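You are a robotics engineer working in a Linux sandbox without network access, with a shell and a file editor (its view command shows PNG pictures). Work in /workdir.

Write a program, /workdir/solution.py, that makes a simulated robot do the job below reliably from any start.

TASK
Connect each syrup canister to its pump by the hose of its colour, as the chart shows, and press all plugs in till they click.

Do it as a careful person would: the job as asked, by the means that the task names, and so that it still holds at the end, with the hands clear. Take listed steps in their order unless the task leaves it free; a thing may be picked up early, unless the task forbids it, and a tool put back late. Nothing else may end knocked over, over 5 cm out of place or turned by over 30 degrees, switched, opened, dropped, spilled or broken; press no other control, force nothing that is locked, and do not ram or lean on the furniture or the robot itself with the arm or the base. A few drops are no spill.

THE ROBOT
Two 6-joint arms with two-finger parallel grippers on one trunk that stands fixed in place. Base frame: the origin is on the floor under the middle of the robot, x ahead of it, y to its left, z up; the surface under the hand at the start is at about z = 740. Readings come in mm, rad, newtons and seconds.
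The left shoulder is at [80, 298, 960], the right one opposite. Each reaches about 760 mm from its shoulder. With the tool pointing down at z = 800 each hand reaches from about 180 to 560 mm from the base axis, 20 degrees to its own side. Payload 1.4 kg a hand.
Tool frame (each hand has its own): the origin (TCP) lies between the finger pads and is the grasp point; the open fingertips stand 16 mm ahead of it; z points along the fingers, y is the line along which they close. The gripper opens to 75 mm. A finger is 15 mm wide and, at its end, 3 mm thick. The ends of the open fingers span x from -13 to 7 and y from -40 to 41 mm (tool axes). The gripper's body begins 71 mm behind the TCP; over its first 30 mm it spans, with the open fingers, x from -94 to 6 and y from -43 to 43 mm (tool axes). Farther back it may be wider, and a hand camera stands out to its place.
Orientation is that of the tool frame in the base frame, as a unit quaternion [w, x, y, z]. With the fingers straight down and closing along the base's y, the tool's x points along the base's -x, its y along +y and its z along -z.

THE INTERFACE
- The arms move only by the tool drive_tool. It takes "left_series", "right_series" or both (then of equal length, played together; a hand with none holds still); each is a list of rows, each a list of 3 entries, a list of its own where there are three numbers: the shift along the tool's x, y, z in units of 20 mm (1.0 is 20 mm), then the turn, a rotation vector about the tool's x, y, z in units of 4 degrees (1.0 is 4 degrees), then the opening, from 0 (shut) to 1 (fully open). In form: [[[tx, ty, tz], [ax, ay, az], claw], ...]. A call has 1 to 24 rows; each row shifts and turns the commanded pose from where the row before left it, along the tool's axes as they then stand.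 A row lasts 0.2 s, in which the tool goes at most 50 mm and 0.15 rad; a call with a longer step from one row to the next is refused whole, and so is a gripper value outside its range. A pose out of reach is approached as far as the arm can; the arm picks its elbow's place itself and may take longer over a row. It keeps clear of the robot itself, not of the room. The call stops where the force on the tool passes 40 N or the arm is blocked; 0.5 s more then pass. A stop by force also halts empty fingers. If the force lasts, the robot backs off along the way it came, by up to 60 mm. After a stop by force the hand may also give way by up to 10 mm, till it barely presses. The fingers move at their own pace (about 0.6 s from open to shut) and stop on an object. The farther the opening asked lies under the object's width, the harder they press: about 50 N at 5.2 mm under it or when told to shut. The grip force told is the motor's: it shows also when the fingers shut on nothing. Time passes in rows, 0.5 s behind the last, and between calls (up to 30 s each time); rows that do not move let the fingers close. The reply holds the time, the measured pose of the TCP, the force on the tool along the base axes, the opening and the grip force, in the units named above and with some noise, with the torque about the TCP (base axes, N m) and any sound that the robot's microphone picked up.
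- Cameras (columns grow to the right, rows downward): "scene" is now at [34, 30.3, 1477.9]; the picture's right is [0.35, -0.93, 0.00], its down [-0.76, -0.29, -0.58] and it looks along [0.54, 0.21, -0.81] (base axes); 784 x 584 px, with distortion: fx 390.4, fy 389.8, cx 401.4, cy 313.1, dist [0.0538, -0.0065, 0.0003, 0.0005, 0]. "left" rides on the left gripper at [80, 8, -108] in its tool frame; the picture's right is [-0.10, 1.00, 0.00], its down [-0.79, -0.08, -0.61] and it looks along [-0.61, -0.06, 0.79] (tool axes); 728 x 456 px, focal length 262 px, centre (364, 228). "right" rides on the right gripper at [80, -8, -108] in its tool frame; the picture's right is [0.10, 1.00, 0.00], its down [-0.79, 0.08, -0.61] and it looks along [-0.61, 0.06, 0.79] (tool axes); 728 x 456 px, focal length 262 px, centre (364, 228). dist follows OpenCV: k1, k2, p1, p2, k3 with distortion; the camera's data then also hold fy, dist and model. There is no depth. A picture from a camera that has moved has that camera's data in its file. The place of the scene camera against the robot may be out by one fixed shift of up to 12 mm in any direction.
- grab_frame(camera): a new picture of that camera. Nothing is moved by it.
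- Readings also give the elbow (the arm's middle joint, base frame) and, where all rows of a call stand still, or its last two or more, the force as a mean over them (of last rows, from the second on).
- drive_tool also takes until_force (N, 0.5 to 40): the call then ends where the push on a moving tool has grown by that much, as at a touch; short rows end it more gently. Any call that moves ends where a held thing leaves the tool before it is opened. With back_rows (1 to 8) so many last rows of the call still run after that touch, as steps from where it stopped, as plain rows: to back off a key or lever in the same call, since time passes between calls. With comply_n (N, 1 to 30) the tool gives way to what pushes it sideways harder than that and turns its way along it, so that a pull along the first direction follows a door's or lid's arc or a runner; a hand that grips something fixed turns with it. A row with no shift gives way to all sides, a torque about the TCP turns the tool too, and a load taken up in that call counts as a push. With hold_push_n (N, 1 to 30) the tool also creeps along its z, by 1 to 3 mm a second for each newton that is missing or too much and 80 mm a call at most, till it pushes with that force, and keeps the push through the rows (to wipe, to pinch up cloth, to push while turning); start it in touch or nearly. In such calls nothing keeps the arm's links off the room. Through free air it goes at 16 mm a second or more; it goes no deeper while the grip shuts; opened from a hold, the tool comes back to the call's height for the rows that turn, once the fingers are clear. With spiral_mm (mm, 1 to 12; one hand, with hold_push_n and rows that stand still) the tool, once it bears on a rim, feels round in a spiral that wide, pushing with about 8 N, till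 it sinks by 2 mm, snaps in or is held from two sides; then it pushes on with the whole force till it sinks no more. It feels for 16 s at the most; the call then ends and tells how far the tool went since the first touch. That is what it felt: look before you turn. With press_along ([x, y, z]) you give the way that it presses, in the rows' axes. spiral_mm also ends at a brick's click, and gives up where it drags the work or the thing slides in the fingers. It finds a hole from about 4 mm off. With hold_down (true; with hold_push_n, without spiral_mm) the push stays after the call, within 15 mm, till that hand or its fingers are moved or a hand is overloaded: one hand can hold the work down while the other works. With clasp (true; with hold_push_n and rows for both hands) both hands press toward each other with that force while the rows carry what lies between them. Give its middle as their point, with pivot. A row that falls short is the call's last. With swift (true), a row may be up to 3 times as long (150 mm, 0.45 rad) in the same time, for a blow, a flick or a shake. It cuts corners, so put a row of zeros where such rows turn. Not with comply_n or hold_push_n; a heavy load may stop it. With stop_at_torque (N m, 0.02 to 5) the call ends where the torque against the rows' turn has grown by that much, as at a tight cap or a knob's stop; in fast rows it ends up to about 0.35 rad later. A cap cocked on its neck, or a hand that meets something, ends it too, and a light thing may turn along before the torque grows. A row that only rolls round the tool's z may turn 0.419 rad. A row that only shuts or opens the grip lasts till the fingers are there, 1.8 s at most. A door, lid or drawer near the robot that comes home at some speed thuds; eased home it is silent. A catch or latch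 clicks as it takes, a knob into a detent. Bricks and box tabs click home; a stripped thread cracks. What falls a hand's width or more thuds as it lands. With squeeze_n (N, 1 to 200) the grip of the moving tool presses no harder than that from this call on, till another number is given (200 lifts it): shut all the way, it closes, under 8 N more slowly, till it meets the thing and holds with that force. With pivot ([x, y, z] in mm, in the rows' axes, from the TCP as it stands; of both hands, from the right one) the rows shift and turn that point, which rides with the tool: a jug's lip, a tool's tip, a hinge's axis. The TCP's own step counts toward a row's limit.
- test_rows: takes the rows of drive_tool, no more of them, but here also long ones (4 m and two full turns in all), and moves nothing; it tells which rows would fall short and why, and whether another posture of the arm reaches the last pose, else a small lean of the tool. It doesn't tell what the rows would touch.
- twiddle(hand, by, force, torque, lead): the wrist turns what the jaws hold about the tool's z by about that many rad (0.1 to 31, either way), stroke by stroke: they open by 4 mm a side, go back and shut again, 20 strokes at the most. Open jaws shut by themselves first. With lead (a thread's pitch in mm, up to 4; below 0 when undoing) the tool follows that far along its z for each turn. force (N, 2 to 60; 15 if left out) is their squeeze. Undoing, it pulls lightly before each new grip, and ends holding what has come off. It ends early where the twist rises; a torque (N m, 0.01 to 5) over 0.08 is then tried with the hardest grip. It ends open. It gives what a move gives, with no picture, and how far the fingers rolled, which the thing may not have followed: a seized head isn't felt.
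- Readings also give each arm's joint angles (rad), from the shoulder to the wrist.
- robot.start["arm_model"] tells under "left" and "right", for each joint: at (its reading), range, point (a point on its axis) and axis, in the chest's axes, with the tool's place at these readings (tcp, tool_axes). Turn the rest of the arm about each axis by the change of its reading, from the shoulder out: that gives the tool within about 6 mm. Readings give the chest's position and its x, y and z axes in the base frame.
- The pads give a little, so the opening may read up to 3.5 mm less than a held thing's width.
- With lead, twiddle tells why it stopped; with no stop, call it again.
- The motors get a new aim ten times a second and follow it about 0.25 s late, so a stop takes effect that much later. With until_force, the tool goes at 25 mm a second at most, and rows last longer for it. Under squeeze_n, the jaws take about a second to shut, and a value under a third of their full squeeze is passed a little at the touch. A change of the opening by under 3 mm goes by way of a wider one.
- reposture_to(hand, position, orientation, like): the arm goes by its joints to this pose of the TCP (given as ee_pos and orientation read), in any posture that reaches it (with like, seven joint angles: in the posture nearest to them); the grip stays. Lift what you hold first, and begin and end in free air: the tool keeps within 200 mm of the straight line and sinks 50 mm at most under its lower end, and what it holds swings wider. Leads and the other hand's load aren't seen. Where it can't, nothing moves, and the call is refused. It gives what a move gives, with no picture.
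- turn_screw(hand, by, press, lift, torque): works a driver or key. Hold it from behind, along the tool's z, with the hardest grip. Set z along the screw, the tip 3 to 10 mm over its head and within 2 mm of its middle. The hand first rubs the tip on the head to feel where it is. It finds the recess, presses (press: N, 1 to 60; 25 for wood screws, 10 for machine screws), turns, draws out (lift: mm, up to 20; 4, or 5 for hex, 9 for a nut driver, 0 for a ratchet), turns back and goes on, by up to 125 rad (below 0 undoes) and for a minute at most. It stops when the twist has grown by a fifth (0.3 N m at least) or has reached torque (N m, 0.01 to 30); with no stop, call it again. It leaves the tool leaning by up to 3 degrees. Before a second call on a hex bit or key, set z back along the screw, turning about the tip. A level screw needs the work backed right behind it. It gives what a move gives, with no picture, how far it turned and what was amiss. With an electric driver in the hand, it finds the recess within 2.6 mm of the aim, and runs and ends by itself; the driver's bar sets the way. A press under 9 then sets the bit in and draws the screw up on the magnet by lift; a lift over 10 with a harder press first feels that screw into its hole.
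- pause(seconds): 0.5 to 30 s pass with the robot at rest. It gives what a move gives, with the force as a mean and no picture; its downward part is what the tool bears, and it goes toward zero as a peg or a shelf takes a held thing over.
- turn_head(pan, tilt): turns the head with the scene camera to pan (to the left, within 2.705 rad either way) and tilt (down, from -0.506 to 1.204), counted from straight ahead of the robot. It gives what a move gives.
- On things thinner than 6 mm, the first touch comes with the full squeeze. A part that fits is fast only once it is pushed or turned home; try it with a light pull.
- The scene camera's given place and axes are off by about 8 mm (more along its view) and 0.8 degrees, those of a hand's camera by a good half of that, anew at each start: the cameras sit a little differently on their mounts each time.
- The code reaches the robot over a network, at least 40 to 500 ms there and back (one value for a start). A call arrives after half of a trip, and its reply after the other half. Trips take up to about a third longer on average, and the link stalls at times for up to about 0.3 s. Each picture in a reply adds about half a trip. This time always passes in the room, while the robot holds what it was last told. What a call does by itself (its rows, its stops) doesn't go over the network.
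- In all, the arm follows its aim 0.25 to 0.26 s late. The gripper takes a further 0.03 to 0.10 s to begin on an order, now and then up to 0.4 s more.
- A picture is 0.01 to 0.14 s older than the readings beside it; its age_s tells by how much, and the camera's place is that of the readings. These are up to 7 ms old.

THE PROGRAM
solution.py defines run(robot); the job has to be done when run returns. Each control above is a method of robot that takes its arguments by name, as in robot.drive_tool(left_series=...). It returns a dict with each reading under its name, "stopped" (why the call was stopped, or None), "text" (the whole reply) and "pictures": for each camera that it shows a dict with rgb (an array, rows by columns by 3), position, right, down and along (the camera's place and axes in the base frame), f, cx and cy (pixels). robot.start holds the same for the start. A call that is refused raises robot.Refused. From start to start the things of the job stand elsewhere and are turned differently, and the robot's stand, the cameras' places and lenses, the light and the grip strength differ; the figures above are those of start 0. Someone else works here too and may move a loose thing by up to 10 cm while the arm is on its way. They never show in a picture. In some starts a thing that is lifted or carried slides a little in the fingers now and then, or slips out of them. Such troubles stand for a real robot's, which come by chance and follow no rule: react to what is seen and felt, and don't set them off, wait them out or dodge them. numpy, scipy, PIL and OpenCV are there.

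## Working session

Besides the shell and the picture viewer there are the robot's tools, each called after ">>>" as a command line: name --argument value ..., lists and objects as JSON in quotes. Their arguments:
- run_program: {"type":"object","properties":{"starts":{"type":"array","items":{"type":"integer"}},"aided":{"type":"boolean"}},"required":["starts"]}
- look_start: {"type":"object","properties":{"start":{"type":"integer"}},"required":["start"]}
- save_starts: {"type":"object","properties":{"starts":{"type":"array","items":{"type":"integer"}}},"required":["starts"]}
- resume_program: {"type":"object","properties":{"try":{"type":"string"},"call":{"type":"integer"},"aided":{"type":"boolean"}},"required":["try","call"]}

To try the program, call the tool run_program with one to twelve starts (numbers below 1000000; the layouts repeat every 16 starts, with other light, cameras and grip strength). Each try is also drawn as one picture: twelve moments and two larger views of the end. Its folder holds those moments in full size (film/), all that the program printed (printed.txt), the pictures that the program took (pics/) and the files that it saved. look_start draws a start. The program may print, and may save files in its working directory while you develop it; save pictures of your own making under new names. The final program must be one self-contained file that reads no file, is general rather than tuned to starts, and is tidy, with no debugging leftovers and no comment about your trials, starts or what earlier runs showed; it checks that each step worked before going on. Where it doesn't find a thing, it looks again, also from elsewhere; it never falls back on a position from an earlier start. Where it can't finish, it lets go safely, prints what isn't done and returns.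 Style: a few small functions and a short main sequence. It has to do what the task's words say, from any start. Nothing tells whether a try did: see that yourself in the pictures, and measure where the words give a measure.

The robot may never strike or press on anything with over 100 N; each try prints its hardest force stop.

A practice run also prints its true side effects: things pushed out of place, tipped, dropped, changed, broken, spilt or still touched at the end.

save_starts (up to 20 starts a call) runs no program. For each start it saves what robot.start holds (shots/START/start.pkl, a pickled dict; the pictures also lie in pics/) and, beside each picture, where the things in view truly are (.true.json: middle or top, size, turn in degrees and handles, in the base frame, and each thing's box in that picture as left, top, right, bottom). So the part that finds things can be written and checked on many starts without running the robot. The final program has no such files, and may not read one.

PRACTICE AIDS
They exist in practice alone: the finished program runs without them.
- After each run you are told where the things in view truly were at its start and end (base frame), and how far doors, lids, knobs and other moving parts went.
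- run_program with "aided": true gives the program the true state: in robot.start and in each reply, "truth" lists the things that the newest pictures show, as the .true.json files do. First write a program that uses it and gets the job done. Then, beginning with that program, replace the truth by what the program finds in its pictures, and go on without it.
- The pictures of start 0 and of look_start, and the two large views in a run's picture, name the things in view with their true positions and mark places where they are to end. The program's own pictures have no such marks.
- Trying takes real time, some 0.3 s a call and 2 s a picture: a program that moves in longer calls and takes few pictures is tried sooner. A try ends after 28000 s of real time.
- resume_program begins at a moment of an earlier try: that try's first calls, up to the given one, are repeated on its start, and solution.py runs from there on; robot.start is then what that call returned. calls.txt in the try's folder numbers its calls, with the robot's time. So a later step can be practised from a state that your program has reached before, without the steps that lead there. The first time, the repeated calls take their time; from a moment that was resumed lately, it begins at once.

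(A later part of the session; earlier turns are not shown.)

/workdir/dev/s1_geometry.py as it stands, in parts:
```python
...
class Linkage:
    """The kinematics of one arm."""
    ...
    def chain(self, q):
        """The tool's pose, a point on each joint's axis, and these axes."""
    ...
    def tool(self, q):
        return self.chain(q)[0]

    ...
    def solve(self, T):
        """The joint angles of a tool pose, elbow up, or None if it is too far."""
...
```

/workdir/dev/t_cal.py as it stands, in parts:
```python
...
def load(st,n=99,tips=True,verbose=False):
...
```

View /workdir/runs/009_start8/film.png

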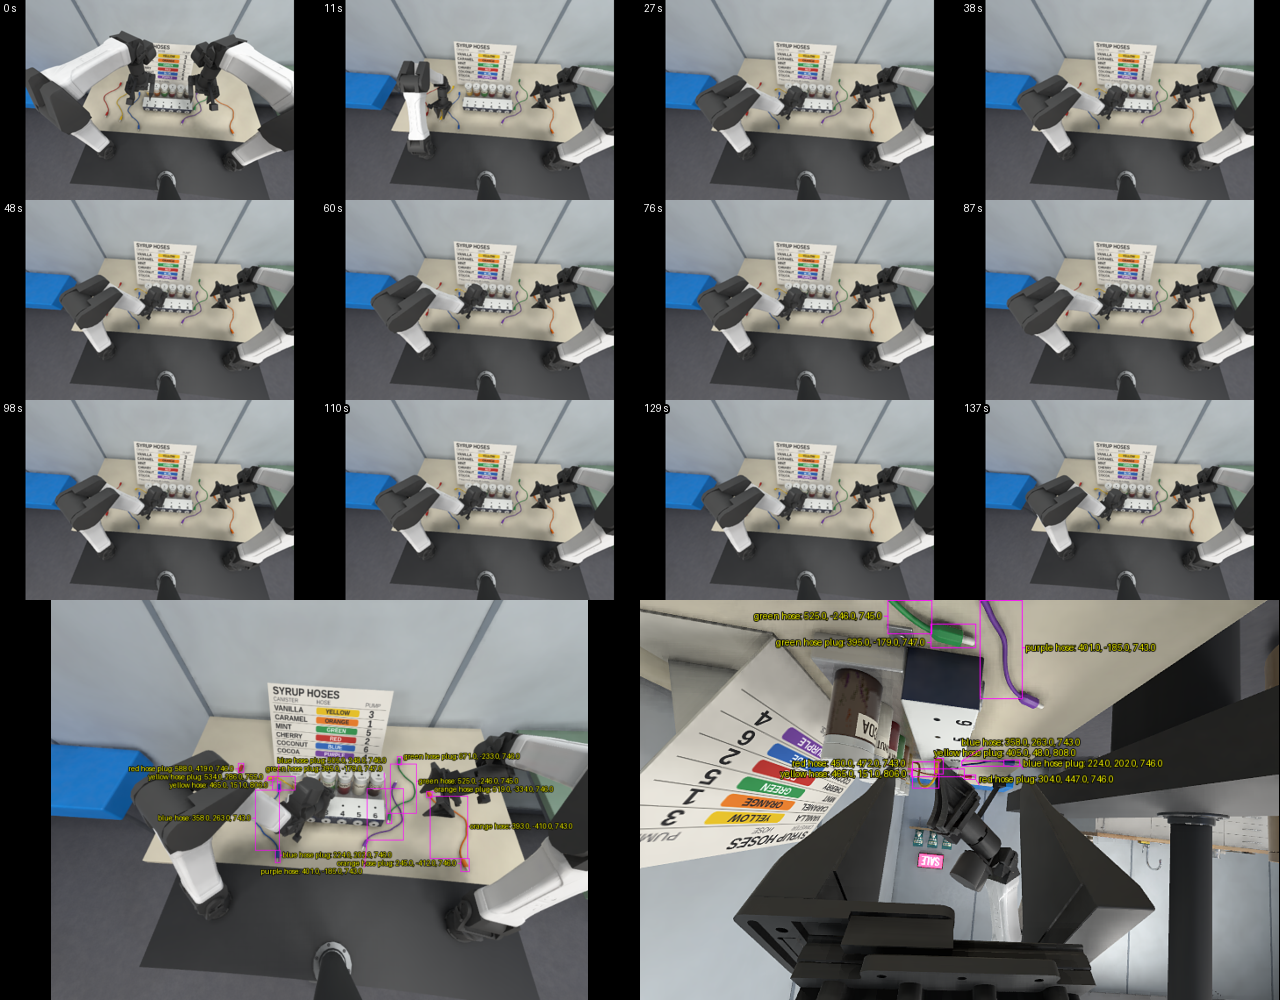

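View /workdir/runs/009_start8/pics/149_left.png

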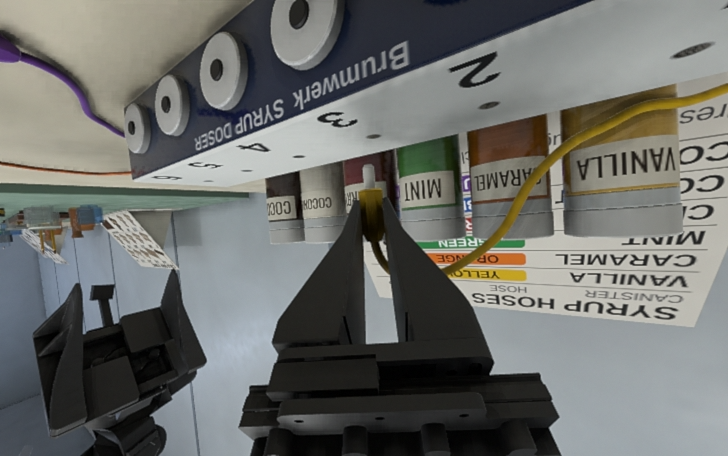

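```bash
cd /workdir; ls runs/009_start8/film; cat dev/cal3.py | head -60; ls runs/003_start8; cat runs/003_start8/solution.py | tail -50
```

```text
00_0s.png
01_11s.png
02_27s.png
03_38s.png
04_48s.png
05_60s.png
06_76s.png
07_87s.png
08_98s.png
09_110s.png
10_129s.png
11_137s.png
from cal2 import *
for st in data:
    start,U,obs,scene,sidx,suv=data[st]
    for s in ['left','right']:
        k=Kin2(start,s); O=[o for o in obs if o['side']==s]
        Q=np.array([k.solve(o['T']) for o in O]); Lg=np.array([k.solve(o['cmd']) for o in O])-Q; D=np.sign(np.diff(Q,axis=0)); G=np.array([grav(k,q) for q in Q])
        out=[]
        for j in range(6):
            A=np.c_[D[:,j],G[1:,j],np.ones(len(D))]; c=np.linalg.lstsq(A[:,:2],Lg[1:,j],rcond=None)[0]; out.append([c[0],c[1],(A[:,:2]@c-Lg[1:,j]).std()])
        print(st,s,'dir',np.array(out)[:,0]*1000,'g',np.array(out)[:,1]*1000,'res',np.array(out)[:,2]*1000)
print(G.min(0),G.max(0))
print(Lg[1:12]*1000*D[:11])
calls.txt
film
film.png
log.pkl
pics
printed.txt
solution.py
        if b is None: print('no ik'); return None
        n = 1
        while True:
            P = [s.k.fk(a + (b - a) * i / n) for i in range(n + 1)]
            if all(np.linalg.norm(A[:3,3]-B[:3,3]) < 40 and np.linalg.norm(rotvec(A[:3,:3].T@B[:3,:3])) < .13 for A, B in zip(P, P[1:])): break
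            n += 1
        return s.send(P[1:])
    def report(s, tag=''):
        print(tag, 'err', s.T[:3, 3] - s.cmd[:3, 3], np.degrees(rotvec(s.T[:3, :3] @ s.cmd[:3, :3].T)), 'q', s.q, 'F', s.r[s.side+'_ft_force'], 'open', s.r[s.side+'_opening'], 't', s.r['clock'])
LOG = []
def snap(robot, cam, tag=''):
    r = robot.grab_frame(camera=cam); r['tag'] = tag; LOG.append(r)
    return r
def dump():
    pickle.dump(LOG, open('log.pkl', 'wb'))

def hand_points(T):
    return apply(T, [[0,0,16],[0,50,-62],[0,-50,-62],[-94,45,-71],[-94,-45,-71],[100,0,-110],[-44,0,-166],[0,40,16],[0,-40,16]])
def run(robot):
    rng = np.random.default_rng(1)
    arms = {s: Arm(robot, s) for s in ['left','right']}
    K = {s: Kin2(robot.start, s) for s in arms}
    U, idx, uv = find_unit(robot.start['pictures']['scene'])
    park = {'left': tool([0,0,-1],[0,-1,0],[110,560,1010]), 'right': tool([0,0,-1],[0,1,0],[110,-560,1010])}
    for s in arms:
        arms[s].line(pose(arms[s].cmd[:3,:3], np.r_[arms[s].cmd[:2,3], 1010])); arms[s].joints(park[s]); arms[s].report()
    snap(robot,'scene')
    def ok(k, T):
        P = hand_points(T); L = apply(inv(U), P)
        return all(l[0] < 190 and (p[2] > 900 or (l[0] < -70 and p[2] > 800 and p[0] > 200) or (abs(l[1]) > 200 and p[2] > 800 and p[0] > 200)) and (p[2] > 960 or p[0] > 200) for p, l in zip(P, L))
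    for s, A in arms.items():
        k = K[s]; n = 0
        for it in range(20000):
            if n >= 24: break
            az = rng.uniform(-1.3, 1.3); el = rng.uniform(0.5, 2.0)
            R = rz(az) @ ry(el - np.pi/2) @ rz(rng.normal(0, .3) if el < 1 else rng.uniform(-1.5,1.5)) @ np.diag([-1, 1, -1])
            T = pose(R, U[:3,3] + [rng.uniform(-150, 110), rng.uniform(-300, 300), rng.uniform(50, 220)])
            if k.margin(T) < .1 or not ok(k, T): continue
            c = apply(T, [80, 0, -108]); H = (apply(U, model([56,90,65])) - c) @ (R @ ry(-0.657))
            u, v = H[:,1]/H[:,2]*262, H[:,0]/H[:,2]*262
            vis = (H[:,2] > 50) & (H[:,2] < 330) & (abs(u) < 350) & (abs(v) < 220) & ((v > 35) | (abs(u) > 200) | ((abs(u) < 55) & (v > -85))) & (c[2] - apply(U, model([56,90,65]))[:,2] > .25*np.linalg.norm(H,axis=1))
            if vis[:6].sum() < 3 or vis[6:].sum() < 3: continue
            a, b = k.solve(A.cmd), k.solve(T)
            if not all(ok(k, k.fk(a + (b-a)*t)) for t in np.linspace(.1, 1, 12)): continue
            r = A.joints(T, b); n += 1
            g = snap(robot, s); g['read'] = r; g['cmd'] = A.cmd; g['side'] = s
        print(s, n, it)
        A.line(pose(A.cmd[:3,:3], np.r_[A.cmd[:2,3], 1000])); A.joints(park[s])
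    LOG.append(robot.start); dump()
```

```bash
cd /workdir/dev; python3 cal3.py 2>&1 | tail -20; python3 - <<'E'
import pickle,numpy as np
from s3_vision import *
np.set_printoptions(precision=2,suppress=True,linewidth=200)
s=pickle.load(open('../shots/0/start.pkl','rb')); print(s.keys())
for side in SIDES:
    L=Linkage(s,side); print(L.base,L.shoulder,L.upper,L.fore,L.link,L.wrist,L.sign); 
    print(L.chain(np.array([0,0,1,1,1,0])*np.pi/2)[1])
print(s['text'])
import timeit
q=L.q0; T=L.tool(q)
print(timeit.timeit(lambda:L.chain(q),number=1000),timeit.timeit(lambda:L.solve(T),number=1000))
for st in range(16):
    s=pickle.load(open(f'../shots/{st}/start.pkl','rb')); print(st,s['left_ee_pos'],s['right_ee_pos'],s['head pan, tilt'],s['chest position'])
E
```

```text
8 left dir [1.23 2.51 2.68 2.23 1.86 3.47] g [  0.     0.38  -0.53   2.42  -7.56 119.49] res [1.9  2.37 2.94 2.77 2.45 2.8 ]
8 right dir [1.17 5.29 5.74 1.58 1.6  1.51] g [  0.     0.68  -1.05   0.48  -5.44 -21.22] res [2.62 5.36 8.06 6.15 1.76 2.6 ]
13 left dir [1.92 3.08 4.85 1.75 2.1  2.24] g [ 0.   -0.06  0.36 -4.51 -0.96 15.61] res [3.17 3.89 5.64 5.96 2.94 3.31]
13 right dir [2.04 3.37 2.4  1.82 1.12 3.1 ] g [ 0.    0.31 -0.65 -0.65 -2.09 86.74] res [2.69 3.15 6.02 5.5  2.54 3.39]
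6 left dir [1.1  3.78 3.47 2.56 1.96 2.27] g [  0.     0.13  -0.32  -0.57  -0.82 -24.84] res [1.3  3.54 5.23 3.95 2.2  1.98]
6 right dir [1.6  4.54 2.83 0.6  2.23 2.35] g [ 0.    0.02 -0.45  4.65 -5.3  40.67] res [2.25 2.86 4.1  4.65 1.79 1.96]
[ 0.    4.04  5.1  -0.1  -0.35 -0.02] [ 0.   10.6   6.17  1.09  0.27  0.02]
[[ 1.31 -2.16  3.52 -0.11  2.99  2.51]
 [ 3.78  3.25  0.39 -3.31  1.73  0.83]
 [ 2.27  2.6  -0.45  1.17  2.7   2.65]
 [ 0.13  7.52 -5.36 -4.3   0.67  2.35]
 [ 4.24  2.58  2.27 -0.12  5.63  2.63]
 [ 2.42  2.72  3.8   3.58  2.36  1.19]
 [ 0.09  6.88  5.71  3.79  2.36  4.31]
 [ 0.01  2.21  2.6   0.56  1.03 -1.05]
 [ 4.14  8.76  1.46 -1.53  4.9   4.44]
 [ 7.67  4.89  3.21  2.96  6.06  6.75]
 [-0.92  6.14 10.89 -7.14  0.28  0.16]]
dict_keys(['stopped', 'text', 'clock', 'left_ee_pos', 'left_orientation', 'left_ft_force', 'left_wrist_torque', 'left_opening', 'left_grip_force', 'left_joint angles', 'left_elbow', 'right_ee_pos', 'right_orientation', 'right_ft_force', 'right_wrist_torque', 'right_opening', 'right_grip_force', 'right_joint angles', 'right_elbow', 'chest position', 'chest axes', 'head pan, tilt', 'pictures', 'arm_model'])
[ 60.  300.1 960. ] 20.01049081801719 264.00932604556033 [245.02  60.04] 74.03813397182284 [ -43.93   -0.02 -166.32] -1.0
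[[  60.    300.1   919.1 ]
 [  80.01  300.12  960.  ]
 [  79.97  300.05 1224.01]
 [ 324.99  300.05 1284.05]
 [ 364.52  300.12 1210.01]
 [ 324.94  300.14 1174.75]]
[  60.  -299.9  960. ] 19.999911791064847 264.05023819536177 [245.04  59.97] 74.05198114312952 [ -43.93   -0.07 -166.21] 1.0
[[  60.   -299.9   919.1 ]
 [  80.   -299.84  960.  ]
 [  79.98 -299.88 1224.05]
 [ 325.03 -299.86 1284.02]
 [ 364.52 -299.94 1209.97]
 [ 324.96 -299.94 1174.72]]
clock: 0.0
left_ee_pos: [287.0, 271.6, 1012.7]
left_orientation: [-0.001, -0.001, 1.0, 0.001]
left_ft_force: [-1.6, 0.5, 0.3]
left_wrist_torque: [0.02, -0.01, -0.06]
left_opening: 75.1
left_grip_force: 0.1
left_joint angles: [0.106, 0.009, 0.0, 1.688, 1.447, 1.573, 0.106]
left_elbow: [81.7, 298.1, 1225.1]
right_ee_pos: [398.2, -302.0, 883.1]
right_orientation: [-0.001, 0.001, 1.0, -0.003]
right_ft_force: [-0.5, 0.8, -0.7]
right_wrist_torque: [-0.01, 0.03, 0.0]
right_opening: 75.1
right_grip_force: 0.1
right_joint angles: [-0.003, 0.475, 0.0, 1.625, 1.044, 1.578, -0.002]
right_elbow: [199.9, -299.2, 1194.8]
chest position: [0.0, 0.1, 960.0]
chest axes: [[1.0, 0.0, 0.0], [0.0, 1.0, 0.0], [0.0, 0.0, 1.0]]
head pan, tilt: [0.363, 0.953]
0.12963128499995946 0.06894311999985803
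0 [287.0, 271.6, 1012.7] [398.2, -302.0, 883.1] [0.363, 0.953] [0.0, 0.1, 960.0]
1 [278.7, 311.6, 1012.5] [398.2, -301.3, 883.1] [0.349, 1.131] [0.2, -0.1, 959.9]
2 [281.8, 182.7, 1013.7] [256.3, -93.8, 1012.1] [0.157, 1.079] [-0.1, -0.1, 960.0]
3 [158.4, 542.8, 1012.7] [397.8, -298.2, 883.3] [0.499, 1.14] [0.1, -0.0, 960.1]
4 [333.0, 302.1, 1013.0] [398.5, -301.9, 883.0] [0.295, 1.072] [-0.1, 0.2, 960.1]
5 [280.7, 181.5, 1012.7] [256.9, -93.0, 1012.6] [0.185, 1.127] [-0.2, 0.1, 960.0]
6 [296.1, 410.9, 1011.5] [325.7, -223.7, 1012.5] [-0.054, 1.086] [0.0, 0.0, 959.9]
7 [317.1, 277.8, 1012.4] [270.2, -28.4, 1011.5] [0.344, 1.037] [0.0, -0.1, 959.7]
8 [300.1, 146.4, 1012.7] [304.5, -137.0, 1012.4] [0.089, 1.098] [-0.1, 0.1, 960.2]
9 [326.2, 301.4, 1012.6] [398.4, -301.8, 883.4] [0.246, 1.141] [0.2, 0.1, 960.0]
10 [265.4, 293.2, 1012.3] [397.7, -301.6, 883.4] [0.377, 1.059] [-0.0, 0.0, 960.0]
11 [194.2, 527.2, 1013.6] [304.8, -384.9, 1006.8] [0.316, 1.14] [-0.2, -0.0, 960.0]
12 [263.3, 389.9, 1012.2] [398.2, -301.4, 883.2] [0.426, 1.114] [0.0, -0.0, 959.9]
13 [260.4, 83.4, 1013.1] [297.6, -154.9, 1013.9] [0.056, 1.075] [-0.1, -0.0, 959.9]
14 [282.1, 179.2, 1012.4] [275.8, -442.1, 1010.1] [0.065, 1.093] [-0.1, -0.0, 960.1]
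15 [275.7, 362.5, 1012.5] [397.5, -301.7, 882.7] [0.398, 1.054] [0.1, 0.1, 960.2]
```

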